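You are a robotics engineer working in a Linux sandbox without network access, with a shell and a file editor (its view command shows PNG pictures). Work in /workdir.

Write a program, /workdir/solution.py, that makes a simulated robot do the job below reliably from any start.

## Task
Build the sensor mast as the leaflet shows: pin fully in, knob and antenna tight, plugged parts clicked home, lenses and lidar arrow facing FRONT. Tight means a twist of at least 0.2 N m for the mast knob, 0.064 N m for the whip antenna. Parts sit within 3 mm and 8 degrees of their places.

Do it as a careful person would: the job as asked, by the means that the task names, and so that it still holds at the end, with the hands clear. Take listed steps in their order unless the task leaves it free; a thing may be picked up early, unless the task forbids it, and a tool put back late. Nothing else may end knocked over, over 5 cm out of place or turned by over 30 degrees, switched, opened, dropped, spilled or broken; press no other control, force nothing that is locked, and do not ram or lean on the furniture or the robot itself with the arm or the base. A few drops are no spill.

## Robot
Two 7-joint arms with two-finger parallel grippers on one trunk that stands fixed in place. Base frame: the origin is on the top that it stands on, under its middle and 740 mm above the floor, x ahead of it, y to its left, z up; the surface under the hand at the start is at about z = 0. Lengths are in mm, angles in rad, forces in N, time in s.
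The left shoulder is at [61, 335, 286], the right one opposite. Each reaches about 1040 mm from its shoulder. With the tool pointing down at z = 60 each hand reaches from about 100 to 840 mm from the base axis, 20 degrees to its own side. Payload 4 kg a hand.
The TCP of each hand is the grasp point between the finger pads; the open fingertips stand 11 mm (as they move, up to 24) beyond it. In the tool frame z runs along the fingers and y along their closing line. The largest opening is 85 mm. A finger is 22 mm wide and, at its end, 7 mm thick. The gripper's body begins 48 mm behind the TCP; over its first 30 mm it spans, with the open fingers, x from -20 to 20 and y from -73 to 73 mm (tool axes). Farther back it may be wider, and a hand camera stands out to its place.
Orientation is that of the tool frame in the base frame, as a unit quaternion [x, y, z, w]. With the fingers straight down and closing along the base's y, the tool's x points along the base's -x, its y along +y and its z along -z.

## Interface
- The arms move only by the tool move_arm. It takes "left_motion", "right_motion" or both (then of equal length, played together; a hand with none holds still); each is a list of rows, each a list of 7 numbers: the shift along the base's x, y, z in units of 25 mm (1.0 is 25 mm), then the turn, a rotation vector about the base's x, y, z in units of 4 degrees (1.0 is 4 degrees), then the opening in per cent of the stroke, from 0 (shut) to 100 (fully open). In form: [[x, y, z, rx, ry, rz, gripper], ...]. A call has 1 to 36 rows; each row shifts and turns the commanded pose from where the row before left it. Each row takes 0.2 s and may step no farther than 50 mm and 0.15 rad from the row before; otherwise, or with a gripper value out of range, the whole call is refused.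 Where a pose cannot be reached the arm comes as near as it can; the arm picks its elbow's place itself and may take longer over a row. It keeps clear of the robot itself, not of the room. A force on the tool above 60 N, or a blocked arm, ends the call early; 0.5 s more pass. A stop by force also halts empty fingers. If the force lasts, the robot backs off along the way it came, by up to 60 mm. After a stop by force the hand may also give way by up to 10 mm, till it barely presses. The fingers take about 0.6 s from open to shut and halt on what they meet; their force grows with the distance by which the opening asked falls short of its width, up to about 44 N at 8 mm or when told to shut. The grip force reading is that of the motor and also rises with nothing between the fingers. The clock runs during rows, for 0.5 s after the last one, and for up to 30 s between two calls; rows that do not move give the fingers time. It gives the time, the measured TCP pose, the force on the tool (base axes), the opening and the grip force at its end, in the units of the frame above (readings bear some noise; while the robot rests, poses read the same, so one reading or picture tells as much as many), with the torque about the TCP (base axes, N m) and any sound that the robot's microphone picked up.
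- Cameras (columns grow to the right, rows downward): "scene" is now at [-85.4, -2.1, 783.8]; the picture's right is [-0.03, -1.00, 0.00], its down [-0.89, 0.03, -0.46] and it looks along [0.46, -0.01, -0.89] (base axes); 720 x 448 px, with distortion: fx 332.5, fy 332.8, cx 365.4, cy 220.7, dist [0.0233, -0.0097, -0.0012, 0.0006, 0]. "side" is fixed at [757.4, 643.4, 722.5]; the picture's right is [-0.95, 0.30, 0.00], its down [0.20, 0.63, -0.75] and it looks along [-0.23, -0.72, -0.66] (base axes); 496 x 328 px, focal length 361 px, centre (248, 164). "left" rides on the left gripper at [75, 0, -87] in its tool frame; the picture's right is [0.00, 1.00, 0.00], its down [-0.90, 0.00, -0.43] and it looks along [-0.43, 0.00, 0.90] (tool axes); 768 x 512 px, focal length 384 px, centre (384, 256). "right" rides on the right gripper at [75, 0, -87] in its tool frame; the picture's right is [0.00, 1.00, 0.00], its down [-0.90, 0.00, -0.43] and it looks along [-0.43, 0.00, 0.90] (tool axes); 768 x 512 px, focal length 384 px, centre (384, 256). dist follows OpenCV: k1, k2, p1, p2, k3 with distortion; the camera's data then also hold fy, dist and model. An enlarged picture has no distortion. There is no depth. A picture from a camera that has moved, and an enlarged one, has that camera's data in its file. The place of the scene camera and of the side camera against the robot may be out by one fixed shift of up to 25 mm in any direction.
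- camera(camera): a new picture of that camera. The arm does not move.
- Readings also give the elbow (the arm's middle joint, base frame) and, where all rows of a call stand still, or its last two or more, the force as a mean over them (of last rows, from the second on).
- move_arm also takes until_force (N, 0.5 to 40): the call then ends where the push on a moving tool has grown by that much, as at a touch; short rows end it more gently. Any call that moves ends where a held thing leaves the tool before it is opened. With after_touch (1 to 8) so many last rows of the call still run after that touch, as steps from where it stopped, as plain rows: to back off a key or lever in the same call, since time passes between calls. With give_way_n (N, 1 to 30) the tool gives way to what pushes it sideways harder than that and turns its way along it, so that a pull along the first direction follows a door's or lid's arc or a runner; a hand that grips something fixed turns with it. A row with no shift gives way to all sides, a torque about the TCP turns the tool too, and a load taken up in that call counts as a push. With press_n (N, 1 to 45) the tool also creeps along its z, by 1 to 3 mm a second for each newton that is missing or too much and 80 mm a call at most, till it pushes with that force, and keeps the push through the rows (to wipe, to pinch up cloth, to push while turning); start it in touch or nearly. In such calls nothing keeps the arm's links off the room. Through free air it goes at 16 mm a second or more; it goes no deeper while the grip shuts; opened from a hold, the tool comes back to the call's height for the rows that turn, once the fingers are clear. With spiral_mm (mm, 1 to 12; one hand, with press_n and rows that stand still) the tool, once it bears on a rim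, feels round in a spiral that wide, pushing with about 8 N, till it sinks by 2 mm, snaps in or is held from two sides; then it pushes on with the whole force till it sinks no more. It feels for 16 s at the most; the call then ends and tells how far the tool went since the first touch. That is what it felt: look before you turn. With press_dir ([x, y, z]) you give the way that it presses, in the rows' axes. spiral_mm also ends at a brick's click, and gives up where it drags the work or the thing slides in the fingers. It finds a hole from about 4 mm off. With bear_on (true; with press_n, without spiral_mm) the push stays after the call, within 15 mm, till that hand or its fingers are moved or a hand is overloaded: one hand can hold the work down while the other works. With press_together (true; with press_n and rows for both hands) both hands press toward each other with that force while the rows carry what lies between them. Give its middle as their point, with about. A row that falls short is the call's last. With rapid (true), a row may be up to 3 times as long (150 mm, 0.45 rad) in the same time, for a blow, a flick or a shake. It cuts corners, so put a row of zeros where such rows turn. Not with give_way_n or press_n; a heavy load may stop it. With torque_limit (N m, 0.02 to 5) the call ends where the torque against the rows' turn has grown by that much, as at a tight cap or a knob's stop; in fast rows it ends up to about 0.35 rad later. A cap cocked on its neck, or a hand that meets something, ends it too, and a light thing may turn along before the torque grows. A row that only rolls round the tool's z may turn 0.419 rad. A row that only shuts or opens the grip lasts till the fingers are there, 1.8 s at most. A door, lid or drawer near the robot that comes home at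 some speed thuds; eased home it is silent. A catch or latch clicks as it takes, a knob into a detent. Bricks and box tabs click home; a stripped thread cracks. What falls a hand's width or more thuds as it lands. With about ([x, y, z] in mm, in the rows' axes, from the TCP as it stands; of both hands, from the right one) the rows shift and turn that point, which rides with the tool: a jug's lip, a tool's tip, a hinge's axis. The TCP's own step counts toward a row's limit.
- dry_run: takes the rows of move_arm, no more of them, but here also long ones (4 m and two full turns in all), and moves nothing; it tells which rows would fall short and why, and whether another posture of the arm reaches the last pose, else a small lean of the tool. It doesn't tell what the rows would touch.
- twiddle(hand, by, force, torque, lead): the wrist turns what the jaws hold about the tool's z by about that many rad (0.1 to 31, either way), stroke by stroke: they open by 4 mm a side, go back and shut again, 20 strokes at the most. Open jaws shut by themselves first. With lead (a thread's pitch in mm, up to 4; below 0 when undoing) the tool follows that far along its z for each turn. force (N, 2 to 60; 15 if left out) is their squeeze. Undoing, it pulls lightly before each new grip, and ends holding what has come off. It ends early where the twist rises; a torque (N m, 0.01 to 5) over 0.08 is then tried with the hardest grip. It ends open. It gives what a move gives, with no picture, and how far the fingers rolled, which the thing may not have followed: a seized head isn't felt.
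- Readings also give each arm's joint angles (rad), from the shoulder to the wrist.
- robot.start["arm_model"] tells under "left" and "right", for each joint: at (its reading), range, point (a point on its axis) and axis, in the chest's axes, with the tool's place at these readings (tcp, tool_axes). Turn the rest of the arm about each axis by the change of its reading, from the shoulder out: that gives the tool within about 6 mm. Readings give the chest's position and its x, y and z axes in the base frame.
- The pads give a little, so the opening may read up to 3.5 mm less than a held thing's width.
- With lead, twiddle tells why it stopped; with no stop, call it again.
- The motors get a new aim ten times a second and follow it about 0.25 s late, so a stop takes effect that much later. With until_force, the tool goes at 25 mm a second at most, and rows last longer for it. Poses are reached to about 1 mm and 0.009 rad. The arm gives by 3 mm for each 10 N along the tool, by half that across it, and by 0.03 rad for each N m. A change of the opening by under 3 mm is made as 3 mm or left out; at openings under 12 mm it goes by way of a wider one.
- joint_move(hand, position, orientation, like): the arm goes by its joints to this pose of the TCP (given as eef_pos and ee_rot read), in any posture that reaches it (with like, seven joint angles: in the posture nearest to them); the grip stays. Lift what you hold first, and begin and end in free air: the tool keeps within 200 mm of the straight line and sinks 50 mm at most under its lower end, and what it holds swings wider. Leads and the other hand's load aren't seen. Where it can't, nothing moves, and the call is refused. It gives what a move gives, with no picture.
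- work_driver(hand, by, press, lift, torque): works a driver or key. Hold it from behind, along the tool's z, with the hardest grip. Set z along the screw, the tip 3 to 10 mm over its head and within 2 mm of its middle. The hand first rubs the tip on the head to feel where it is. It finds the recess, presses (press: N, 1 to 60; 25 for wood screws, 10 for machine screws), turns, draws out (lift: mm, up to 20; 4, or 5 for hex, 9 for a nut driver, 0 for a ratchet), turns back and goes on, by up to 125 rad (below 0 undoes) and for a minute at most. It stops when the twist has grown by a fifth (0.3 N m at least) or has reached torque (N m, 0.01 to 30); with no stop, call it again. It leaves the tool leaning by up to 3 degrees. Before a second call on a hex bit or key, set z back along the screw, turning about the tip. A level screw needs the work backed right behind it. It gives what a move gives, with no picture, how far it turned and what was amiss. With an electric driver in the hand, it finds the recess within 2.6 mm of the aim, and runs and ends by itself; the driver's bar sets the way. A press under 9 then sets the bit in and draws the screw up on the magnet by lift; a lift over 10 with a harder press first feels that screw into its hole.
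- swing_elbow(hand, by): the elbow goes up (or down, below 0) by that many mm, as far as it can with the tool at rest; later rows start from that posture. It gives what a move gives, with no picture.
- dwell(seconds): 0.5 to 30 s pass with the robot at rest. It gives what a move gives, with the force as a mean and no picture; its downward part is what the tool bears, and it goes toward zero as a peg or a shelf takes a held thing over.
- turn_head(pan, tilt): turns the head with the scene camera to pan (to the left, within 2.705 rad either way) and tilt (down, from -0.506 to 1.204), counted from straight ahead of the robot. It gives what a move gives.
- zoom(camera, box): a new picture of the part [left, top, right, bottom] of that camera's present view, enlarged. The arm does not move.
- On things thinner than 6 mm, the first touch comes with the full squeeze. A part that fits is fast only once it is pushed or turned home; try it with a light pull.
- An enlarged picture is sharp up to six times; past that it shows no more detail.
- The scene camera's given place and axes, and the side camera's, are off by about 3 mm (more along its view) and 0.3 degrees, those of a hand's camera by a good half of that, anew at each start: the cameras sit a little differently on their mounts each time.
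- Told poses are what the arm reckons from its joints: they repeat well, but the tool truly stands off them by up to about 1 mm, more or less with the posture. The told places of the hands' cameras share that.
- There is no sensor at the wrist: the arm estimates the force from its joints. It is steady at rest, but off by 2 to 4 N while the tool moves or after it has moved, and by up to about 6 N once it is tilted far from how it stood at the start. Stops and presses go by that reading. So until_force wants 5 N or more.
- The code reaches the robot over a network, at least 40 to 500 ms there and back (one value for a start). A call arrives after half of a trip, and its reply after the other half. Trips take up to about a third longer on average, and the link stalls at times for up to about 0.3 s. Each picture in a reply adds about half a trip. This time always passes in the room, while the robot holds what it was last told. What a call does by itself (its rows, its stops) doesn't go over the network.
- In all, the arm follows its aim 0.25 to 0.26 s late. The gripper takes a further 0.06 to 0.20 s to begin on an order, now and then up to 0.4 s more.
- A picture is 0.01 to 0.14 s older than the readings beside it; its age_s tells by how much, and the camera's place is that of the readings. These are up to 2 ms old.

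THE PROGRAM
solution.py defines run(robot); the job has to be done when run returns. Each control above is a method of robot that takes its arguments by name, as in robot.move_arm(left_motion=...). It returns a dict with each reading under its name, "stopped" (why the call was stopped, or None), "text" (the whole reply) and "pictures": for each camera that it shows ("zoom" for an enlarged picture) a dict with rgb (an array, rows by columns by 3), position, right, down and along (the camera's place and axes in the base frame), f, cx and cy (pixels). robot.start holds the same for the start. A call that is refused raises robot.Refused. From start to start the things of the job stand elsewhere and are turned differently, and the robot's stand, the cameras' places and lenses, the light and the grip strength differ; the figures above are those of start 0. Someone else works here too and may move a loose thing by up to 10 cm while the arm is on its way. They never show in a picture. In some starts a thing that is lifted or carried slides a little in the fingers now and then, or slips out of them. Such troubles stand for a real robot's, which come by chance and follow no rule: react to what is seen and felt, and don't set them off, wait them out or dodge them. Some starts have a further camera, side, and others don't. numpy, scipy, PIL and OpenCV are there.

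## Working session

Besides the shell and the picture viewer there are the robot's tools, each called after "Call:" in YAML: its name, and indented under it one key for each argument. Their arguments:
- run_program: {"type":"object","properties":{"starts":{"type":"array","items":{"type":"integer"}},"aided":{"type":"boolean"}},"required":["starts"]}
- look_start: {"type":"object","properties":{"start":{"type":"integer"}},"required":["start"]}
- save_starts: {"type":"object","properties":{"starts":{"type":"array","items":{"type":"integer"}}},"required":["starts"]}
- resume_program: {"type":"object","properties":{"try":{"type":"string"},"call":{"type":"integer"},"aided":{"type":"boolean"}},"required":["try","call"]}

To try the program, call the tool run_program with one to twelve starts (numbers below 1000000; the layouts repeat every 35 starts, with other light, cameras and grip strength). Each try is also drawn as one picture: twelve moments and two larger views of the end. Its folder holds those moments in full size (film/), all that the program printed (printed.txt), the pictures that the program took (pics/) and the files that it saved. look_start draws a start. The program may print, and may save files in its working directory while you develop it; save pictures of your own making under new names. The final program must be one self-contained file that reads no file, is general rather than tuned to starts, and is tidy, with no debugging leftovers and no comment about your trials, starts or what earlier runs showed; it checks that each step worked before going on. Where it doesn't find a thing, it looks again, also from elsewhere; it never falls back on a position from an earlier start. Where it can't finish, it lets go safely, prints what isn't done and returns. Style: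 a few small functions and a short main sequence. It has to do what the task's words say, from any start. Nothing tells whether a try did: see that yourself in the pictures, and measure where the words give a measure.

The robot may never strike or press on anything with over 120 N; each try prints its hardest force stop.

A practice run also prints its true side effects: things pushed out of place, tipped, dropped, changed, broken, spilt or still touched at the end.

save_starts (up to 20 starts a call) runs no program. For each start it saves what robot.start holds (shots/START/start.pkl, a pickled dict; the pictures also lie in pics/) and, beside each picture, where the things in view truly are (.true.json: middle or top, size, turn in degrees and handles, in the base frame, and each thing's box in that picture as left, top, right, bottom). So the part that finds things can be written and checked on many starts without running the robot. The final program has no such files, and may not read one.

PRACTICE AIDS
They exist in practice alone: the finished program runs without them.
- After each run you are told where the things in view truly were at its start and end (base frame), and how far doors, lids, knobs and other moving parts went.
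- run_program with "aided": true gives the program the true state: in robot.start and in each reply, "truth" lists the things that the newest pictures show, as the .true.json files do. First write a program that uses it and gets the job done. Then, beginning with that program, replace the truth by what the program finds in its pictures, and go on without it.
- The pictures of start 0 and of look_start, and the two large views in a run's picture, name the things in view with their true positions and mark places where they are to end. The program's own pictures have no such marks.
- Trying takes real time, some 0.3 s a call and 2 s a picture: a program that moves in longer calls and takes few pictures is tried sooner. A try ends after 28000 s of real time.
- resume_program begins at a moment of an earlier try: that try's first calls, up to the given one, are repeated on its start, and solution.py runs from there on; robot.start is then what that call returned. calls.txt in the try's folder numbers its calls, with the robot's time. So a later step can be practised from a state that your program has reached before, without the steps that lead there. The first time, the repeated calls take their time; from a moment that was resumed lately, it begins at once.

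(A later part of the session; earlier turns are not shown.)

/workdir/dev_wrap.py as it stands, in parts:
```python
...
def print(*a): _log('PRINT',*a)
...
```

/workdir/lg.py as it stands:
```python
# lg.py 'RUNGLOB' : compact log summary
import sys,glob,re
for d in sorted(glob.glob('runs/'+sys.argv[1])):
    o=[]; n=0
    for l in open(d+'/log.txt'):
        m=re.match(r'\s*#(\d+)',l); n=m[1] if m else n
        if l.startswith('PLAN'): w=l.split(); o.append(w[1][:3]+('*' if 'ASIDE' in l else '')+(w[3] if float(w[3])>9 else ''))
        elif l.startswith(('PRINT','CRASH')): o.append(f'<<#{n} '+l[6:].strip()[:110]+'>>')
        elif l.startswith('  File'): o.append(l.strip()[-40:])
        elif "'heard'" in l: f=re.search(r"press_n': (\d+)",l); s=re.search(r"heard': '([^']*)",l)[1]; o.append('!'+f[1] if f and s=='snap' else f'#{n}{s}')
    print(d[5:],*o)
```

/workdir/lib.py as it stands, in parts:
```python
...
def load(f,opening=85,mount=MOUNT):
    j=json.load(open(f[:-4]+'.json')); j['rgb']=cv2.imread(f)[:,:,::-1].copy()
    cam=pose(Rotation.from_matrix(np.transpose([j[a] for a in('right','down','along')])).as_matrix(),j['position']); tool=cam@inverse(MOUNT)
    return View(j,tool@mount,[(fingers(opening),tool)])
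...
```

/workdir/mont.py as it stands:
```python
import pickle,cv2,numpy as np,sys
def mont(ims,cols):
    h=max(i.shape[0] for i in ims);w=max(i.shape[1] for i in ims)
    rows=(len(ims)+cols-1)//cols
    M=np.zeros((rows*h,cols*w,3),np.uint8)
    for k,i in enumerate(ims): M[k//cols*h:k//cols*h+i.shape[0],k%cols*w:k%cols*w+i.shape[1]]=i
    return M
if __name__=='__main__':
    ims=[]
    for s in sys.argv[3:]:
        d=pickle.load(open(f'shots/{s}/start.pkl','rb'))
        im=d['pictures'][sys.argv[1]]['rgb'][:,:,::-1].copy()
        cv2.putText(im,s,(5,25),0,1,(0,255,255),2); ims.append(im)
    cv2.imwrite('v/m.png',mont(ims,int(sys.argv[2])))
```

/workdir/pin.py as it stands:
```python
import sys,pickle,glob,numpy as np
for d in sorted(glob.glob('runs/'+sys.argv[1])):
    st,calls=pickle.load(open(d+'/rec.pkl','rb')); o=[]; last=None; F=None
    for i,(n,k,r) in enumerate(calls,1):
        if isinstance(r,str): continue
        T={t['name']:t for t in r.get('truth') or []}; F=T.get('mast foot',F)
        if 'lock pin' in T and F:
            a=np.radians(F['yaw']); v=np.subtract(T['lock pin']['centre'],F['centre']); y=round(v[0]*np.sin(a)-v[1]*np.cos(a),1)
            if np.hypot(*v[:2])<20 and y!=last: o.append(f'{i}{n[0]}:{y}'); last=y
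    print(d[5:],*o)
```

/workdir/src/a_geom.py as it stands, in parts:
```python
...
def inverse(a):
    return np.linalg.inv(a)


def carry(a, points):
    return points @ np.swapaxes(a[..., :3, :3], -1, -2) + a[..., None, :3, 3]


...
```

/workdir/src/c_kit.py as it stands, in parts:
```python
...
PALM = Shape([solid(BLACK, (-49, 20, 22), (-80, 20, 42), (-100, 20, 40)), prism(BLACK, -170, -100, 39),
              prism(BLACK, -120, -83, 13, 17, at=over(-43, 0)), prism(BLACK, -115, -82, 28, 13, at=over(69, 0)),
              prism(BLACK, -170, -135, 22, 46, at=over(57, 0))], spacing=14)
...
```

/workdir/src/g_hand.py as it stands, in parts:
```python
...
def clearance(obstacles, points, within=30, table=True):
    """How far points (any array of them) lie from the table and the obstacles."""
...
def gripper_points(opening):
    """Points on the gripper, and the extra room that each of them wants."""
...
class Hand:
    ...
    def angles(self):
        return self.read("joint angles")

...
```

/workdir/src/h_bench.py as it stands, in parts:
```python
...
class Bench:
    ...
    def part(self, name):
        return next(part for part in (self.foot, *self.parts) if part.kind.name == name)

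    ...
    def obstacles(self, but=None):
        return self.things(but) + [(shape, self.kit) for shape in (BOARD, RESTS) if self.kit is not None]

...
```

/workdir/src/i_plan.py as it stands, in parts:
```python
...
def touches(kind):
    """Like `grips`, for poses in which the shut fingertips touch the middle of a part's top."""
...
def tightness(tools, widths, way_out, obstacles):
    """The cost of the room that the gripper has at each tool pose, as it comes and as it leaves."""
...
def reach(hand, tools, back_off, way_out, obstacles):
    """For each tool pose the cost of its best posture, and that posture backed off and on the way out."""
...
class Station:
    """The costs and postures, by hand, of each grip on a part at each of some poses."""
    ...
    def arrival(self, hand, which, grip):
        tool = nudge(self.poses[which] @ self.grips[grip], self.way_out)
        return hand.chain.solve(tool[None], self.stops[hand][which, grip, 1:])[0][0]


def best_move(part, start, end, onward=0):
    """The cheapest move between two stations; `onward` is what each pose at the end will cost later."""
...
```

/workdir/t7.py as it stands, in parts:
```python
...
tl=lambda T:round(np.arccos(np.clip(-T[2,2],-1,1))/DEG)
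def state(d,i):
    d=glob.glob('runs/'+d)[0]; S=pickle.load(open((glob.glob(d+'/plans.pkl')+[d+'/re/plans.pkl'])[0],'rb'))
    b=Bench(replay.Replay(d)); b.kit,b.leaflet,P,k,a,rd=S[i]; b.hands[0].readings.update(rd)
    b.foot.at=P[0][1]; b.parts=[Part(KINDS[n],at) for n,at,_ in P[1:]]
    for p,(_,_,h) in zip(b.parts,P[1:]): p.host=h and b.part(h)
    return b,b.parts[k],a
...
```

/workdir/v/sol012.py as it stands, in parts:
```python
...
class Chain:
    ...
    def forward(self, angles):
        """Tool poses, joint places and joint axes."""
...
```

Call:
run_program:
  starts: [2,11,13]
  aided: true

```text
start 2: the program ran to its end; ended at 1187 s after 476 calls; force stops 0; side effects: none; picture: runs/016_start2/film.png
truly, at the start (base frame, mm): square mast middle [658.0, -28.0, 66.0], turned 135.0 degrees; lock pin middle [474.0, 149.0, 28.0], turned 135.0 degrees; sensor deck middle [605.0, -227.0, 30.0], turned 135.0 degrees; mast lidar middle [324.0, 27.0, 36.0], turned 172.0 degrees; mast knob middle [612.0, -74.0, 23.0], turned 135.0 degrees; whip antenna middle [293.0, 209.0, 47.0], turned 135.0 degrees; mast camera middle [776.0, -68.0, 32.0], turned -75.0 degrees; mast camera middle [405.0, 112.0, 32.0], turned 150.0 degrees; head lamp middle [821.0, -227.0, 11.0], turned -23.0 degrees; head lamp middle [381.0, 259.0, 22.0], turned -173.0 degrees; position receiver middle [282.0, 111.0, 24.0], turned 124.0 degrees; status beacon middle [146.0, 144.0, 22.0], turned 135.0 degrees; mast foot middle [491.0, -4.0, 36.0], turned 135.0 degrees; mast leaflet middle [244.0, -175.0, 133.0], turned 132.0 degrees; mast kit board middle [495.0, 0.0, 15.0], turned 135.0 degrees
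truly, at the end (base frame, mm): square mast middle [491.0, -4.0, 81.0], turned 134.0 degrees; lock pin middle [497.0, 2.0, 42.0], turned 134.0 degrees; sensor deck middle [481.0, -13.0, 111.0], turned 134.0 degrees; mast lidar middle [457.0, -36.0, 131.0], turned 134.0 degrees; mast knob middle [491.0, -4.0, 138.0], turned 140.0 degrees; whip antenna middle [391.0, 22.0, 153.0], turned 133.0 degrees; mast camera middle [572.0, -39.0, 127.0], turned 135.0 degrees; mast camera middle [458.0, 79.0, 127.0], turned 134.0 degrees; head lamp middle [486.0, 47.0, 124.0], turned 135.0 degrees; head lamp middle [542.0, -10.0, 124.0], turned 134.0 degrees; position receiver middle [512.0, -86.0, 119.0], turned -136.0 degrees; status beacon middle [433.0, 13.0, 130.0], turned 75.0 degrees

start 11: the program ran to its end; ended at 1081 s after 457 calls; force stops 0; side effects: none; picture: runs/016_start11/film.png
truly, at the start (base frame, mm): square mast middle [695.0, -335.0, 66.0], turned 90.0 degrees; lock pin middle [691.0, -80.0, 28.0], turned 90.0 degrees; sensor deck middle [517.0, -438.0, 30.0], turned 90.0 degrees; mast lidar middle [515.0, -25.0, 38.0], turned 90.0 degrees; mast knob middle [640.0, -323.0, 23.0], turned -103.0 degrees; whip antenna middle [605.0, 90.0, 47.0], turned 90.0 degrees; mast camera middle [718.0, -591.0, 21.0], turned -25.0 degrees; mast camera middle [745.0, -10.0, 32.0], turned -49.0 degrees; head lamp middle [639.0, -542.0, 22.0], turned 56.0 degrees; head lamp middle [558.0, 169.0, 19.0], turned 80.0 degrees; position receiver middle [463.0, 183.0, 14.0], turned -154.0 degrees; status beacon middle [506.0, 61.0, 22.0], turned -8.0 degrees; mast leaflet middle [287.0, -214.0, 133.0], turned 88.0 degrees; mast foot middle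 [595.0, -200.0, 36.0], turned 90.0 degrees; mast kit board middle [600.0, -200.0, 15.0], turned 90.0 degrees; duster middle [456.0, -689.0, 17.0], its own corners [[428.0, -722.0, 1.0], [393.0, -599.0, 4.0], [422.0, -599.0, 1.0], [561.0, -733.0, 2.0]], 33% lying open
truly, at the end (base frame, mm): square mast middle [595.0, -200.0, 81.0], turned 91.0 degrees; lock pin middle [605.0, -200.0, 42.0], turned 88.0 degrees; sensor deck middle [581.0, -200.0, 111.0], turned 91.0 degrees; mast lidar middle [548.0, -201.0, 131.0], turned 91.0 degrees; mast knob middle [595.0, -200.0, 138.0], turned -128.0 degrees; whip antenna middle [540.0, -113.0, 153.0], turned 78.0 degrees; mast camera middle [628.0, -118.0, 127.0], turned 91.0 degrees; mast camera middle [629.0, -282.0, 127.0], turned 91.0 degrees; head lamp middle [627.0, -240.0, 124.0], turned 90.0 degrees; head lamp middle [626.0, -160.0, 124.0], turned 91.0 degrees; position receiver middle [554.0, -274.0, 119.0], turned 180.0 degrees; status beacon middle [564.0, -148.0, 130.0], turned 31.0 degrees; duster middle [456.0, -689.0, 17.0], its own corners [[428.0, -722.0, 1.0], [393.0, -599.0, 4.0], [422.0, -599.0, 1.0], [561.0, -733.0, 2.0]], 33% lying open

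start 13: the program ran to its end; ended at 1451 s after 498 calls; force stops 0; side effects: mast post on the floor; picture: runs/016_start13/film.png
truly, at the start (base frame, mm): square mast middle [695.0, -335.0, 66.0], turned 90.0 degrees; lock pin middle [691.0, -80.0, 28.0], turned 90.0 degrees; sensor deck middle [517.0, -438.0, 30.0], turned 90.0 degrees; mast lidar middle [527.0, -44.0, 38.0], turned 175.0 degrees; mast knob middle [644.0, -350.0, 23.0], turned -139.0 degrees; whip antenna middle [605.0, 90.0, 47.0], turned 90.0 degrees; mast camera middle [642.0, -427.0, 32.0], turned 101.0 degrees; mast camera middle [745.0, 60.0, 32.0], turned 52.0 degrees; head lamp middle [732.0, -549.0, 22.0], turned 120.0 degrees; head lamp middle [602.0, 26.0, 22.0], turned 60.0 degrees; position receiver middle [728.0, 155.0, 24.0], turned -149.0 degrees; status beacon middle [538.0, 153.0, 22.0], turned -17.0 degrees; mast leaflet middle [288.0, -244.0, 133.0], turned 91.0 degrees; mast foot middle [595.0, -200.0, 36.0], turned 90.0 degrees; duster middle [456.0, -689.0, 17.0], its own corners [[428.0, -722.0, 1.0], [393.0, -599.0, 4.0], [422.0, -599.0, 1.0], [561.0, -733.0, 2.0]], 33% lying open; mast kit board middle [600.0, -200.0, 15.0], turned 90.0 degrees
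truly, at the end (base frame, mm): square mast middle [840.0, -403.0, -727.0], turned 84.0 degrees; lock pin middle [690.0, -81.0, 27.0], turned 88.0 degrees; sensor deck middle [517.0, -438.0, 30.0], turned 90.0 degrees; mast lidar middle [527.0, -44.0, 38.0], turned 175.0 degrees; mast knob middle [644.0, -350.0, 23.0], turned -139.0 degrees; whip antenna middle [605.0, 90.0, 47.0], turned 90.0 degrees; mast camera middle [642.0, -427.0, 32.0], turned 101.0 degrees; mast camera middle [745.0, 60.0, 32.0], turned 52.0 degrees; head lamp middle [732.0, -549.0, 22.0], turned 120.0 degrees; head lamp middle [602.0, 26.0, 22.0], turned 61.0 degrees; position receiver middle [728.0, 155.0, 24.0], turned -149.0 degrees; status beacon middle [539.0, 156.0, 22.0], turned 68.0 degrees; duster middle [456.0, -689.0, 17.0], its own corners [[428.0, -722.0, 1.0], [393.0, -599.0, 4.0], [422.0, -599.0, 1.0], [561.0, -733.0, 2.0]], 33% lying open
```

```bash
cd /workdir; python3 lg.py '016_*'; python3 pin.py '016_*'; grep -n "" runs/016_start13/log.txt | sed -n 22,75p | cut -c1-220
```

```text
016_start11 mas pin dec kno* kno ant lid bea !27 rec !27 lam !20 lam* lam !27 cam !27 cam* cam !33 <<#437 last push of the pin: no hand can reach its top>> <<#447 last push of the pin: no hand can reach its top>> <<#455 last push of the pin: no hand can reach its top>> <<#455 Not finished: gave up on the last push of the pin. Still loose: []>>
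016_start13 mas <<#38 mast: the right arm falls short of its aim>> #44thud, thud <<#131 mast: it is not to be found>> <<#231 mast: it is not to be found>> <<#319 mast: it is not to be found>> <<#407 mast: it is not to be found>> <<#495 mast: it is not to be found>> <<#495 Not finished: gave up on the mast. Still loose: ['deck', 'pin', 'knob', 'beacon', 'receiver', 'lamp', 'lamp', >>
016_start2 mas pin dec kno ant lid bea* bea !20 rec !27 lam !20 lam <<#291 lamp: the fingers met something on their way to it>> lam <<#312 lamp: the fingers met something on their way to it>> lam*10.3 lam !12 cam !20 cam* cam !27 <<#444 last push of the pin: the foot is not where it was>> <<#461 last push of the pin: it does not go fully home>> <<#473 last push of the pin: the foot is not where it was>> <<#473 Not finished: gave up on the last push of the pin. Still loose: []>>
016_start11 72m:19.0 77m:8.0 139m:9.0 164t:10.0
016_start13
016_start2 63m:8.5 113t:9.9 135t:10.6 165m:9.9 211m:10.6 240m:9.9 242m:10.6 251m:9.9 253m:10.6 273m:11.3 274m:10.6 275m:9.9 360m:9.2 386m:9.9 428m:9.2 440m:9.9 460m:8.5
22:   fit10 settle mast m0.63 n420 d [-0.0 -0.8 -0.1] [-0.0 -0.0 -0.1] mid [695.0 -336.4 66.0] tilt [0]
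23:   fit12 inspect mast m0.63 n1 d [0.2 -0.6 -0.6] [-0.0 -0.0 -0.2] mid [695.0 -336.4 66.0] tilt [0]
24:PLAN mast cost 0.4 right  w 25 tilts 10 10 tip [0 2 55] cpu 1.0
25:  #28 t68 r move_ [0.0 0.0 0.0]  p [668.0 -392.2 215.2] F [1 1 -0] w 33.3  {'M': [0.6, 0.54, -0.25]}
26:  #29 t70 r joint   p [683.6 -336.8 144.1] F [2 1 0] w 33.3  
27:   fit14 pick mast m0.74 n235 d [0.3 1.0 0.0] [-0.1 -0.1 0.1] mid [695.2 -335.3 66.0] tilt [0]
28:  #31 t72 r move_ [3.6 1.1 -19.7]  p [687.0 -334.6 125.1] F [1 -0 -0] w 33.3  
29:  #32 t74 r move_ [6.1 -0.1 -34.5] {'until_force': 14} p [693.0 -335.7 90.0] F [2 0 -0] w 33.3  
30:  #33 t75 r move_ [0.0 0.0 0.0]  p [693.0 -335.5 90.4] F [2 0 -1] w 24.8  {'M': [1.74, 0.44, -0.58]}
31:  #34 t78 r move_ [0.0 0.0 45.0] {'until_force': 20} p [692.8 -335.3 134.9] F [-0 -0 -3] w 24.8  
32:  #35 t80 r joint   p [593.8 -207.9 163.3] F [3 -10 -2] w 11.6  
33:   fit15 sight_host foot m0.74 n506 d [-0.1 0.7 -0.3] [0.1 -0.0 -0.1] mid [595.1 -199.5 37.0] tilt [0]
34:   fit16 sight_load mast m0.18 n208 d [-5.0 -0.1 2.4] [-0.5 2.9 -1.2] mid [593.9 -208.3 141.2] tilt [3]
35:   fit17 sight_load mast m0.33 n1 d [-18.9 -0.0 -11.3] [-0.2 -14.6 0.3] mid [589.4 -208.3 144.9] tilt [14]
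36:  #38 t83 r move_ [1.9 0.4 -22.7]  p [596.5 -207.9 143.9] F [2 -10 6] w 11.6  
37:PRINT mast: the right arm falls short of its aim
38:  #39 t86 r joint   p [645.0 -271.5 182.9] F [-0 1 -2] w 7.5  
39:  #40 t89 r joint   p [696.1 -333.0 135.0] F [-1 3 6] w 7.5  
40:  #41 t90 r move_ [0.0 0.0 -33.0] {'until_force': 10} p [699.1 -334.2 135.0] F [0 -0 1] w 7.5 stopped in row 4 (right hand): touch 
41:  #42 t92 r move_ [0.0 0.0 -20.0] {'until_force': 7} p [699.3 -333.8 134.9] F [1 -0 2] w 7.5 stopped in row 5 (right hand): touch 
42:  #43 t94 r move_ [0.0 0.0 0.0]  p [699.2 -333.8 134.8] F [1 -0 1] w 15.6  {'M': [1.23, -0.42, 0.9]}
43:    TRUTH square mast [893 -314 -493] 98.0 100
44:  #44 t95 r move_ [-23.8 -0.9 49.6]  p [674.6 -335.0 184.4] F [2 0 -1] w 15.6  {'heard': 'thud, thud'}
45:    TRUTH square mast [840 -403 -727] 84.0 90
46:  #45 t98 r joint   p [506.8 -214.4 402.3] F [2 -1 -0] w 15.6  
47:  #47 t101 r joint   p [507.8 -327.8 421.1] F [0 2 1] w 15.6  
48:  #49 t103 r joint   p [588.2 -439.1 410.4] F [1 -0 -0] w 15.6  
49:  #51 t107 r joint   p [379.5 -569.9 430.5] F [2 1 -1] w 15.6  
50:  #52 t110 l joint   p [666.1 219.9 410.2] F [2 -2 1] w 85.3  
51:   fit18 find_large_things leaflet m0.84 n1 d [0.9 -6.7 0.9] [-0.0 0.0 -1.8] mid [288.9 -244.8 132.6] tilt [0]
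52:   fit20 find_again board m0.73 n1 d [0.3 0.2 -0.2] [0.0 -0.0 0.1] mid [600.2 -200.5 5.8] tilt [0]
53:   fit22 find_again foot m0.76 n1 d [-0.1 -0.8 -0.2] [0.0 -0.0 0.2] mid [595.0 -200.3 36.8] tilt [0]
54:STOCK 4 deck[517 -439 29] pin[690 -81 30] knob[645 -351 22] beacon[539 155 24] receiver[727 155 26] lamp[603 26 22] lamp[741 -554 20] lidar[526 -44 38] camera[745 60 33] camera[642 -428 31] antenna[605 90 47] mast[695
55:  #54 t121 l joint   p [380.6 569.4 430.2] F [2 -1 -1] w 85.3  
56:  #55 t124 r joint   p [675.4 -408.2 207.9] F [0 -0 1] w 15.6  
57:  #57 t128 r joint   p [670.1 -280.2 215.4] F [1 -1 -0] w 15.6  
58:   fit24 settle mast m0.30 n118 d [0.4 -0.1 -2.0] [0.0 -0.0 0.5] mid [593.9 -250.5 51.9] tilt [71]
59:   fit26 inspect mast m0.30 n1 d [-49.5 81.5 23.1] [49.1 -60.2 -73.3] mid [593.9 -250.5 51.9] tilt [71]
60:  #59 t132 r joint   p [507.8 -107.2 420.4] F [1 -1 -0] w 15.6  
61:  #61 t134 r joint   p [509.6 -219.2 411.3] F [1 1 0] w 15.6  
62:  #63 t137 r joint   p [584.3 -424.2 406.2] F [0 1 -0] w 15.6  
63:  #65 t140 r joint   p [380.4 -570.1 430.6] F [1 0 -1] w 15.6  
64:  #66 t143 l joint   p [666.9 219.1 409.1] F [1 -0 -0] w 85.3  
65:   fit28 find_large_things leaflet m0.82 n1 d [1.1 -5.0 0.9] [-0.0 0.0 -3.0] mid [289.2 -245.1 132.6] tilt [0]
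66:   fit30 find_again board m0.74 n1 d [0.3 0.2 -0.0] [0.0 0.0 -0.0] mid [600.5 -200.2 5.8] tilt [0]
67:   fit32 find_again foot m0.76 n1 d [0.3 -0.1 -0.3] [-0.0 0.0 0.0] mid [595.3 -200.5 36.4] tilt [0]
68:STOCK 4 deck[518 -439 30] pin[690 -82 29] knob[644 -351 22] beacon[540 155 24] receiver[728 155 24] lamp[603 26 23] lamp[736 -549 20] lidar[527 -44 35] camera[745 60 32] camera[643 -428 30] antenna[605 89 48] mast NON
69:  #68 t152 l joint   p [690.5 214.9 421.6] F [1 -0 -1] w 85.3  
70:  #70 t154 l joint   p [540.1 215.0 414.8] F [0 -0 1] w 85.3  
71:  #72 t158 l joint   p [380.2 569.9 430.1] F [2 -2 -0] w 85.3  
72:  #73 t160 r joint   p [683.9 -308.1 406.0] F [0 -1 0] w 15.6  
73:  #75 t163 r joint   p [685.0 -493.6 407.1] F [-0 0 0] w 15.6  
74:  #77 t166 r joint   p [537.9 -216.7 413.2] F [1 0 0] w 15.6  
75:  #79 t170 r joint   p [502.4 -524.6 412.1] F [1 0 -0] w 15.6  
```

View /workdir/runs/016_start2/film.png

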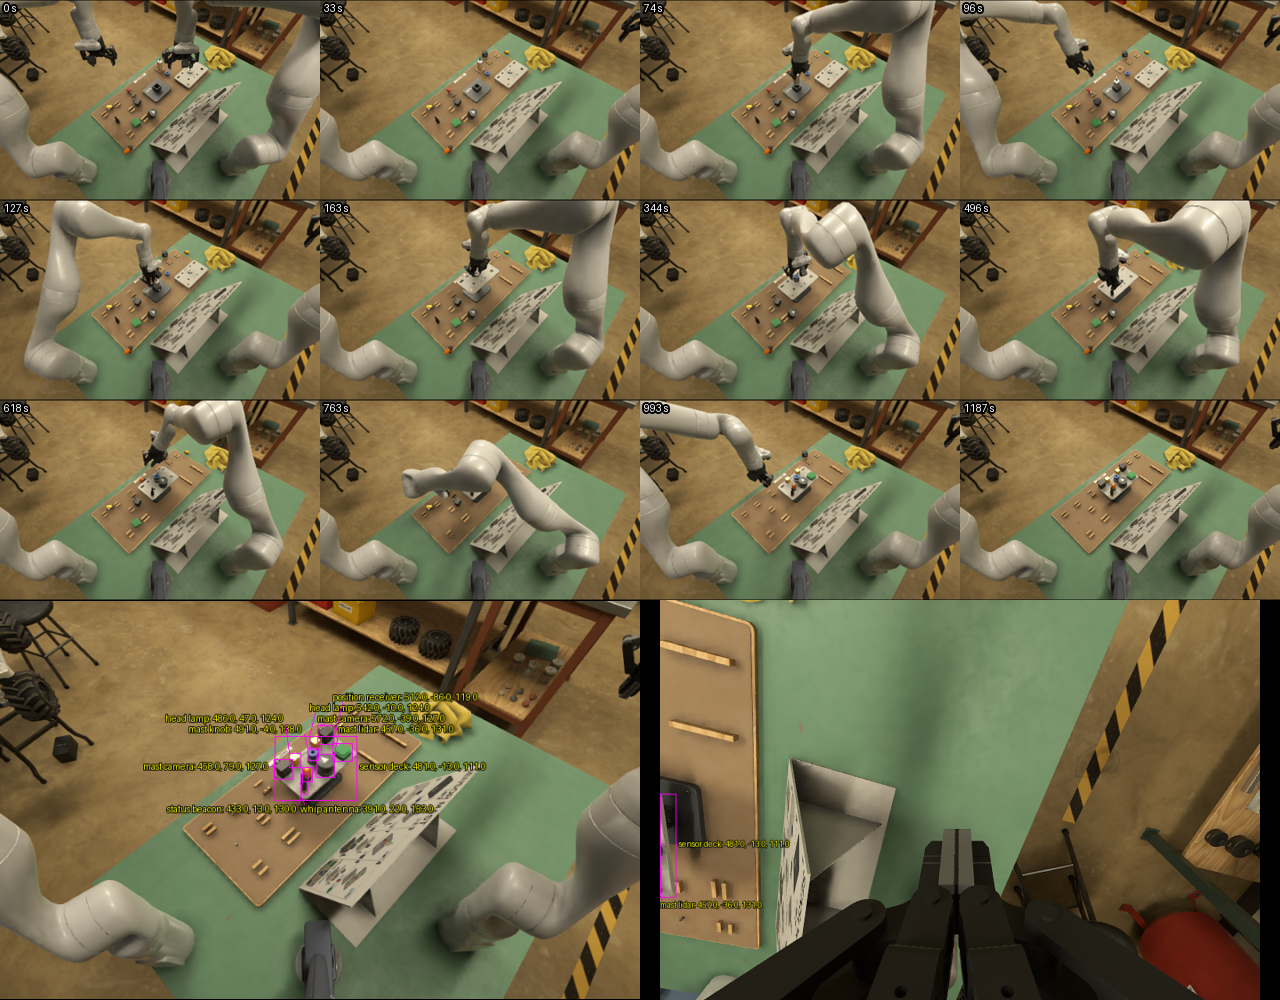

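```bash
cd /workdir; awk '/#43[7-9]|#44[0-5]|#45[4-9]|#46[0-2]|PRINT last/{print} /sight_host foot/{print}' runs/016_start2/log.txt | cut -c1-200; echo; grep -B12 -A3 "met something" runs/016_start2/log.txt | cut -c1-200; cat t7.py tr.py im.py
```

```text
   fit15 sight_host foot m0.77 n456 d [-0.1 -0.2 0.1] [0.0 0.2 -0.1] mid [491.2 -4.9 36.6] tilt [0]
   fit17 sight_host foot m0.78 n459 d [0.2 0.2 0.1] [0.1 -0.1 0.0] mid [491.4 -4.8 36.8] tilt [0]
   fit24 sight_host foot m0.83 n341 d [0.8 2.4 -0.1] [-0.1 0.2 -0.1] mid [492.3 -2.4 36.7] tilt [0]
   fit26 sight_host foot m0.81 n402 d [0.3 0.5 0.3] [0.1 0.2 0.2] mid [492.7 -2.0 36.9] tilt [0]
   fit33 sight_host foot m0.78 n451 d [-1.2 -3.2 0.5] [-0.1 -0.2 -0.0] mid [491.4 -5.1 37.4] tilt [0]
  #437 t1102 r move_ [0.5 1.2 -17.2] {'until_force': 9} p [567.3 -43.0 179.8] F [0 -0 0] w 0.0  
  #438 t1104 r move_ [0.1 0.1 -8.5] {'until_force': 9} p [567.3 -43.3 172.8] F [1 0 1] w 0.0  
  #439 t1106 r move_ [0.0 0.0 0.0] {'press_n': 20, 'press_dir': '[-0.1 0.0 -1.0]', 'give_way_n': 2} p [569.5 -45.0 169.4] F [1 -3 20] w 0.0  {'M': [0.8, -3.2, 16.24]}
  #440 t1109 r move_ [0.0 0.0 0.0] {'press_n': 27, 'press_dir': '[-0.1 0.0 -1.0]', 'give_way_n': 2} p [571.5 -44.9 168.3] F [4 -4 26] w 0.0  {'M': [2.58, -4.13, 25.53], 'heard': 'snap'}
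  #441 t1110 r move_ [-0.3 -0.1 22.7]  p [564.8 -45.1 171.8] F [2 -0 0] w 0.0  
  #442 t1112 l move_ [0.0 0.0 0.0]  p [379.8 569.9 429.9] F [0 -1 1] w 0.0  {'M': [0.07, -0.91, 0.99]}
  #443 t1118 r joint   p [380.2 -569.6 430.5] F [2 -2 -1] w 0.0  
  #444 t1121 l joint   p [582.3 86.3 55.4] F [-0 -0 0] w 0.0  
   fit159 sight_host foot m0.00 n1 d [0.0 0.0 0.0] [0.0 0.0 0.0] mid [490.4 -4.6 35.8] tilt [0]
PRINT last push of the pin: the foot is not where it was
  #455 t1140 l move_ [0.0 0.0 0.0]  p [380.2 569.8 430.4] F [-0 -1 0] w 0.0  {'M': [-0.56, -0.75, 0.31]}
  #456 t1144 r joint   p [380.1 -569.9 429.7] F [2 -1 -0] w 0.0  
  #457 t1147 l joint   p [586.8 87.9 50.2] F [0 -2 1] w 0.0  
   fit166 sight_host foot m0.72 n127 d [-0.3 1.1 1.3] [0.0 -0.0 -0.3] mid [490.6 -3.7 37.3] tilt [0]
  #459 t1151 l move_ [-46.8 -44.4 1.5] {'until_force': 9} p [540.4 44.1 51.7] F [-0 -0 2] w 0.0  
  #460 t1153 l move_ [-6.1 -5.9 0.0] {'until_force': 9} p [537.8 41.4 52.1] F [4 4 1] w 0.0  
  #461 t1156 l move_ [51.7 50.1 -0.1]  p [586.1 88.7 51.4] F [-0 -2 0] w 0.0  
PRINT last push of the pin: it does not go fully home
  #462 t1159 l joint   p [352.1 226.2 409.1] F [1 0 1] w 0.0  
   fit173 sight_host foot m0.00 n1 d [0.0 0.0 0.0] [0.0 0.0 0.0] mid [491.1 -4.7 36.7] tilt [0]
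PRINT last push of the pin: the foot is not where it was

  #281 t779 r joint   p [379.8 -570.4 430.4] F [0 -0 -1] w 33.6  
  #282 t782 l joint   p [430.9 274.8 141.1] F [1 -1 1] w 0.0  
  #284 t784 l joint   p [374.6 209.1 143.2] F [-0 -0 0] w 0.0  
   fit97 settle lamp m0.76 n446 d [-0.0 0.0 -0.0] [-0.0 0.0 -0.0] mid [380.3 260.1 22.2] tilt [90]
   fit99 inspect lamp m0.76 n1 d [1.4 0.9 1.3] [2.9 -6.5 -1.6] mid [380.3 260.1 22.2] tilt [90]
PLAN lamp cost 5.2 left  w 25.0 tilts 60 30 tip [-2 -2 13] cpu 0.7
  #286 t788 l move_ [0.0 0.0 0.0]  p [374.7 209.3 143.1] F [-0 -0 0] w 32.9  {'M': [-0.46, -0.18, 0.22]}
  #287 t791 l joint   p [376.3 270.4 143.0] F [-0 -3 0] w 32.9  
  #288 t794 l joint   p [378.2 331.6 59.9] F [0 -1 1] w 32.9  
   fit101 pick lamp m0.84 n193 d [-0.1 1.0 -0.0] [-0.0 0.1 0.2] mid [380.2 261.0 22.2] tilt [90]
  #290 t796 l move_ [0.2 -16.3 -10.1]  p [378.3 314.8 49.5] F [-0 -1 0] w 32.9  
  #291 t797 l move_ [1.0 -30.3 -17.5] {'until_force': 14} p [378.8 300.4 41.7] F [0 -0 1] w 32.9 stopped in row 7 (left hand): touch 
PRINT lamp: the fingers met something on their way to it
  #292 t799 l move_ [-1.6 47.6 27.4]  p [377.3 348.4 68.7] F [0 -0 0] w 32.9  
  #293 t802 l joint   p [328.7 348.7 401.6] F [1 -0 1] w 32.9  
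  #295 t805 l joint   p [368.0 172.0 394.4] F [0 -0 0] w 32.9  
--
  #302 t821 r joint   p [380.2 -569.5 430.0] F [-0 -2 -1] w 33.6  
  #303 t824 l joint   p [418.1 228.1 142.2] F [-1 -1 0] w 32.9  
  #305 t827 l joint   p [407.1 303.7 141.3] F [1 -1 1] w 32.9  
   fit108 settle lamp m0.81 n447 d [-0.0 0.0 -0.0] [-0.0 -0.0 -0.1] mid [380.5 260.1 22.0] tilt [90]
   fit110 inspect lamp m0.81 n1 d [1.2 0.8 1.7] [1.4 -2.0 0.4] mid [380.5 260.1 22.0] tilt [90]
PLAN lamp cost 7.9 left  w 25.0 tilts 60 30 tip [-2 -2 13] cpu 5.5
  #307 t835 l move_ [0.0 0.0 0.0]  p [407.2 303.4 141.3] F [1 -1 1] w 32.9  {'M': [0.74, -0.72, 1.11]}
  #308 t839 l joint   p [392.8 317.0 141.3] F [-0 -1 0] w 32.9  
  #309 t844 l joint   p [378.1 331.7 59.1] F [1 -1 -0] w 32.9  
   fit112 pick lamp m0.84 n194 d [-0.2 0.9 -0.0] [-0.1 0.1 0.3] mid [380.3 261.0 22.0] tilt [90]
  #311 t845 l move_ [0.2 -16.4 -10.1]  p [378.0 315.1 48.8] F [-1 -1 1] w 32.9  
  #312 t847 l move_ [1.1 -30.3 -17.5] {'until_force': 14} p [379.4 300.4 42.0] F [1 -1 1] w 32.9 stopped in row 6 (left hand): touch 
PRINT lamp: the fingers met something on their way to it
  #313 t848 l move_ [-1.8 47.6 27.6]  p [377.1 349.3 68.7] F [0 -1 0] w 32.9  
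  #314 t852 l joint   p [329.9 348.1 400.1] F [-0 -0 -0] w 32.9  
  #316 t854 l joint   p [368.6 171.4 394.3] F [-0 -0 0] w 32.9  
# cost breakdown of recorded plans: t7.py RUN index...
from lib import *
import lib,replay
tl=lambda T:round(np.arccos(np.clip(-T[2,2],-1,1))/DEG)
def state(d,i):
    d=glob.glob('runs/'+d)[0]; S=pickle.load(open((glob.glob(d+'/plans.pkl')+[d+'/re/plans.pkl'])[0],'rb'))
    b=Bench(replay.Replay(d)); b.kit,b.leaflet,P,k,a,rd=S[i]; b.hands[0].readings.update(rd)
    b.foot.at=P[0][1]; b.parts=[Part(KINDS[n],at) for n,at,_ in P[1:]]
    for p,(_,_,h) in zip(b.parts,P[1:]): p.host=h and b.part(h)
    return b,b.parts[k],a
def why(b,p,m,out):
    if m.hand is None: return print('  none')
    g,w,c=grips(p.kind); i=np.argmin(np.abs(g-m.grip).sum((1,2))); A,B=p.at@m.twin@m.grip,m.target@m.grip; ob=b.obstacles(p); W=np.array([m.width])
    print(f'  {m.hand.name} {m.cost:.1f} w{m.width} bite {c[i]} tilt {tl(A)}/{tl(B)} tight {tightness(A[None],W,LIFT*Z,ob)[0]:.1f}/{tightness(B[None],W,out,ob)[0]:.1f} strain',m.hand.chain.strain(np.array([m.approach,m.arrival])),'toolz in part',m.grip[:3,2])
if __name__=='__main__':
  for i in sys.argv[2:]:
    b,p,a=state(sys.argv[1],int(i)); seats=a[0]; bm=best_move; print(p.kind.name,place(inverse(b.kit)@shift(p.middle)),'up in part',p.at[2,:3])
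    def spy(part,s,e,*a):
        m=bm(part,s,e,*a); why(b,p,m,seats[0,:3,2]*(p.kind.depth+HOVER) if not a else LIFT*Z)
        if not a:
          for nm,st in(('start',s),('end',e)):
            for h in b.hands:
                c=st.costs[h].min(0); o=[j for j in np.argsort(c) if np.isfinite(c[j])]; seen=set(); t=[]
                for j in o:
                    k=(st.widths[j],*np.round(st.grips[j][:3,2],1))
                    if k not in seen: seen.add(k); t.append(f'w{k[0]}({k[1]:.1f},{k[2]:.1f},{k[3]:.1f}){c[j]:.1f}'.replace('0.','.').replace('-.0','0').replace('.0,','0,'))
                print('    ',nm,h.name,len(t),*t[:7])
        return m
    lib.best_move=spy; plan(b,p,*a)
# tr.py RUN a b name1,name2 : truth per call
import sys,pickle,glob
st,calls=pickle.load(open(glob.glob(f'runs/{sys.argv[1]}')[0]+'/rec.pkl','rb')); last={}
for i,(n,k,r) in enumerate(calls,1):
    if int(sys.argv[2])<=i<=int(sys.argv[3]) and isinstance(r,dict):
        o=[]
        for j,t in enumerate(r.get('truth') or []):
            if any(x in t['name'] for x in sys.argv[4].split(',')):
                s=f"{t['name'].split()[-1]} {[int(x) for x in t['centre']]} y{t['yaw']:.0f} t{t['tilt']:.0f}"
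                if s not in last: o.append(s); last[s]=1
        if o or r.get('heard'): print(i,n,*o,r.get('heard') or '')
# im.py RUN 'range(..)' [cols] -> v/m.png of fit overlays
import sys,pickle,cv2,glob
from mont import mont
I=pickle.load(open((glob.glob(f'runs/{sys.argv[1]}'))[0]+'/ims.pkl','rb')); cv2.imwrite('v/m.png',mont([cv2.imdecode(I[i],1) for i in eval(sys.argv[2]) if i<len(I)],int(sys.argv[3]) if len(sys.argv)>3 else 6))
```

```bash
cd /workdir; cat > t10.py <<'E'
# t10.py RUN call plan_idx hand: nearest gripper points / arm at a recorded call
from t7 import *
from scipy.spatial.transform import Rotation as R
b,p,a=state(sys.argv[1],int(sys.argv[3])); st,calls=pickle.load(open(glob.glob('runs/'+sys.argv[1])[0]+'/rec.pkl','rb'))
b.hands[0].readings.update(calls[int(sys.argv[2])-1][2]); h=b.hands[sys.argv[4]=='l']; print(p.kind.name, calls[int(sys.argv[2])-1][2]['stopped'])
pts=np.vstack([gripper_points(round(h.width))[0],PALM.corners]); W=carry(h.tool,pts); c=clearance(b.obstacles(),W)
for i in np.argsort(c)[:8]: print(round(c[i],1),'tool',pts[i].round(0),'kit',carry(inverse(b.kit),W[i][None])[0].round(0))
print('tool in kit',(inverse(b.kit)@h.tool).round(2)); print('joints',carry(inverse(b.kit),h.chain.forward(h.angles[None])[1][0]).round(0))
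E
python3 t10.py 016_start2 291 10 l; ls runs/016_start2/pics | sed -n 85,100p | tr '\n' ' '; python3 - <<'E'
import pickle
st,calls=pickle.load(open('/workdir/runs/016_start2/rec.pkl','rb'))
print(sum(len(c[2]['pictures']) for c in calls[:289] if isinstance(c[2],dict)))
print(calls[290][2]['text'][:600])
E
```

```text
lamp stopped in row 7 (left hand): the force on the tool changed by as much as was asked; the commanded pose now lies on the row's line, as far along as the tool got
2.1 tool [-11.  23.  21.] kit [ 299. -111.   22.]
2.5 tool [-10.  23.  21.] kit [ 299. -111.   22.]
2.5 tool [-10.  18.  21.] kit [ 295. -114.   22.]
2.6 tool [-9. 23. 22.] kit [ 297. -109.   23.]
2.6 tool [-11.  16.  21.] kit [ 294. -115.   22.]
2.8 tool [-9. 18. 22.] kit [ 294. -113.   23.]
3.1 tool [-11.  23.  19.] kit [ 300. -112.   23.]
3.2 tool [-8. 23. 23.] kit [ 296. -108.   23.]
tool in kit [[  -0.37    0.68   -0.63  292.43]
 [   0.34    0.73    0.59 -136.19]
 [   0.87    0.     -0.5    41.69]
 [   0.      0.      0.      1.  ]]
joints [[ 539.   68.  157.]
 [ 543.   70.  286.]
 [ 626. -110.  355.]
 [ 699. -294.  428.]
 [ 557. -311.  276.]
 [ 487. -319.  197.]
 [ 382. -220.  113.]]
146_zoom.json 146_zoom.png 148_zoom.json 148_zoom.png 151_zoom.json 151_zoom.png 158_right.json 158_right.png 159_zoom.json 159_zoom.png 167_right.json 167_right.png 168_zoom.json 168_zoom.png 172_zoom.json 172_zoom.png 81
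time: 797.4
left_eef_pos: [378.8, 300.4, 41.7]
left_ee_rot: [0.624, -0.6, 0.359, 0.349]
left_ft_force: [0.2, -0.5, 1.0]
left_ft_torque: [0.19, 0.23, 0.2]
left_grip_width: 32.9
left_finger_force: 0.3
left_joint angles: [-1.183, 1.236, -0.775, 2.002, -0.154, 0.733, 2.278]
left_elbow: [203.1, 699.1, 427.9]
right_eef_pos: [380.2, -569.8, 430.4]
right_ee_rot: [0.966, -0.26, 0.0, 0.001]
right_ft_force: [0.1, -0.7, -1.7]
right_ft_torque: [0.08, 0.07, -0.13]
right_grip_width: 33.6
right_finger_force: 0.0
right_joint angles: [-0.597, 0.211, 0.066, 1.223, -0.012, 1.707, 0.134]
right_elbow: [130.0, -384.
```

```bash
cd /workdir; cat > t11.py <<'E'
# final pin push feasibility from a run's last plan state
from t7 import *
import lib
b,p,a=state(sys.argv[1],-1); p.at=a[0][0]; p.host=b.part('deck'); pin=b.part('pin')
print(pin.at.round(2), b.part('deck').at.round(2))
tools,w,c=touches(pin.kind); T=pin.at@tools; swing=np.cross(pin.at[:3,2],Z); ob=b.obstacles(pin)
for d,s,up in((72,.22,0),(50,.22,0),(40,0,0),(25,0,0),(40,.1,0),(30,0,20),(60,.3,20)):
    way=np.r_[pin.at[:3,2]*d+up*Z,s*swing]; t=np.array([tl(x) for x in T]); ok=t<76
    tt=tightness(T,w,way,ob); r={h.name:reach(h,T,0,way,ob)[0] for h in b.hands}
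    st=Station(b,pin,pin.at[None],touches(pin.kind),way); m=best_move(pin,st,st)
    print(d,s,up,'tilt ok',ok.sum(),'room',(ok&np.isfinite(tt)).sum(),'mintilt',t[np.isfinite(tt)].min(),{k:(ok&np.isfinite(v)).sum() for k,v in r.items()},round(m.cost,1),m.hand and (m.hand.name,(pin.at@m.grip)[:3,2].round(2),m.arrival.round(2)))
E
python3 t11.py 016_start11
```

```text
[[  -0.     -0.      1.    612.97]
 [  -0.97    0.26   -0.   -200.6 ]
 [  -0.26   -0.97   -0.     40.79]
 [   0.      0.      0.      1.  ]] [[   0.02   -1.     -0.02  592.71]
 [   1.      0.02   -0.   -200.77]
 [   0.     -0.02    1.    113.31]
 [   0.      0.      0.      1.  ]]
72 0.22 0 tilt ok 135 room 16 mintilt 20 {'right': np.int64(16), 'left': np.int64(2)} 5.9 ('right', array([-0.34, -0.  , -0.94]), array([ 0.18,  1.27,  0.02,  0.44, -0.04,  1.56, -0.18]))
50 0.22 0 tilt ok 135 room 16 mintilt 20 {'right': np.int64(17), 'left': np.int64(3)} 6.0 ('right', array([-0.34, -0.  , -0.94]), array([ 0.19,  1.18,  0.02,  0.66, -0.04,  1.43, -0.18]))
40 0 0 tilt ok 135 room 16 mintilt 20 {'right': np.int64(12), 'left': np.int64(3)} inf None
25 0 0 tilt ok 135 room 16 mintilt 20 {'right': np.int64(13), 'left': np.int64(3)} inf None
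40 0.1 0 tilt ok 135 room 16 mintilt 20 {'right': np.int64(16), 'left': np.int64(3)} 6.5 ('right', array([-0.34, -0.  , -0.94]), array([ 0.18,  1.31,  0.01,  0.39, -0.05,  1.69, -0.18]))
30 0 20 tilt ok 135 room 16 mintilt 20 {'right': np.int64(12), 'left': np.int64(3)} inf None
60 0.3 20 tilt ok 135 room 16 mintilt 20 {'right': np.int64(17), 'left': np.int64(4)} 6.0 ('right', array([-0.34, -0.  , -0.94]), array([ 0.2 ,  1.1 ,  0.02,  0.75, -0.03,  1.33, -0.18]))
```

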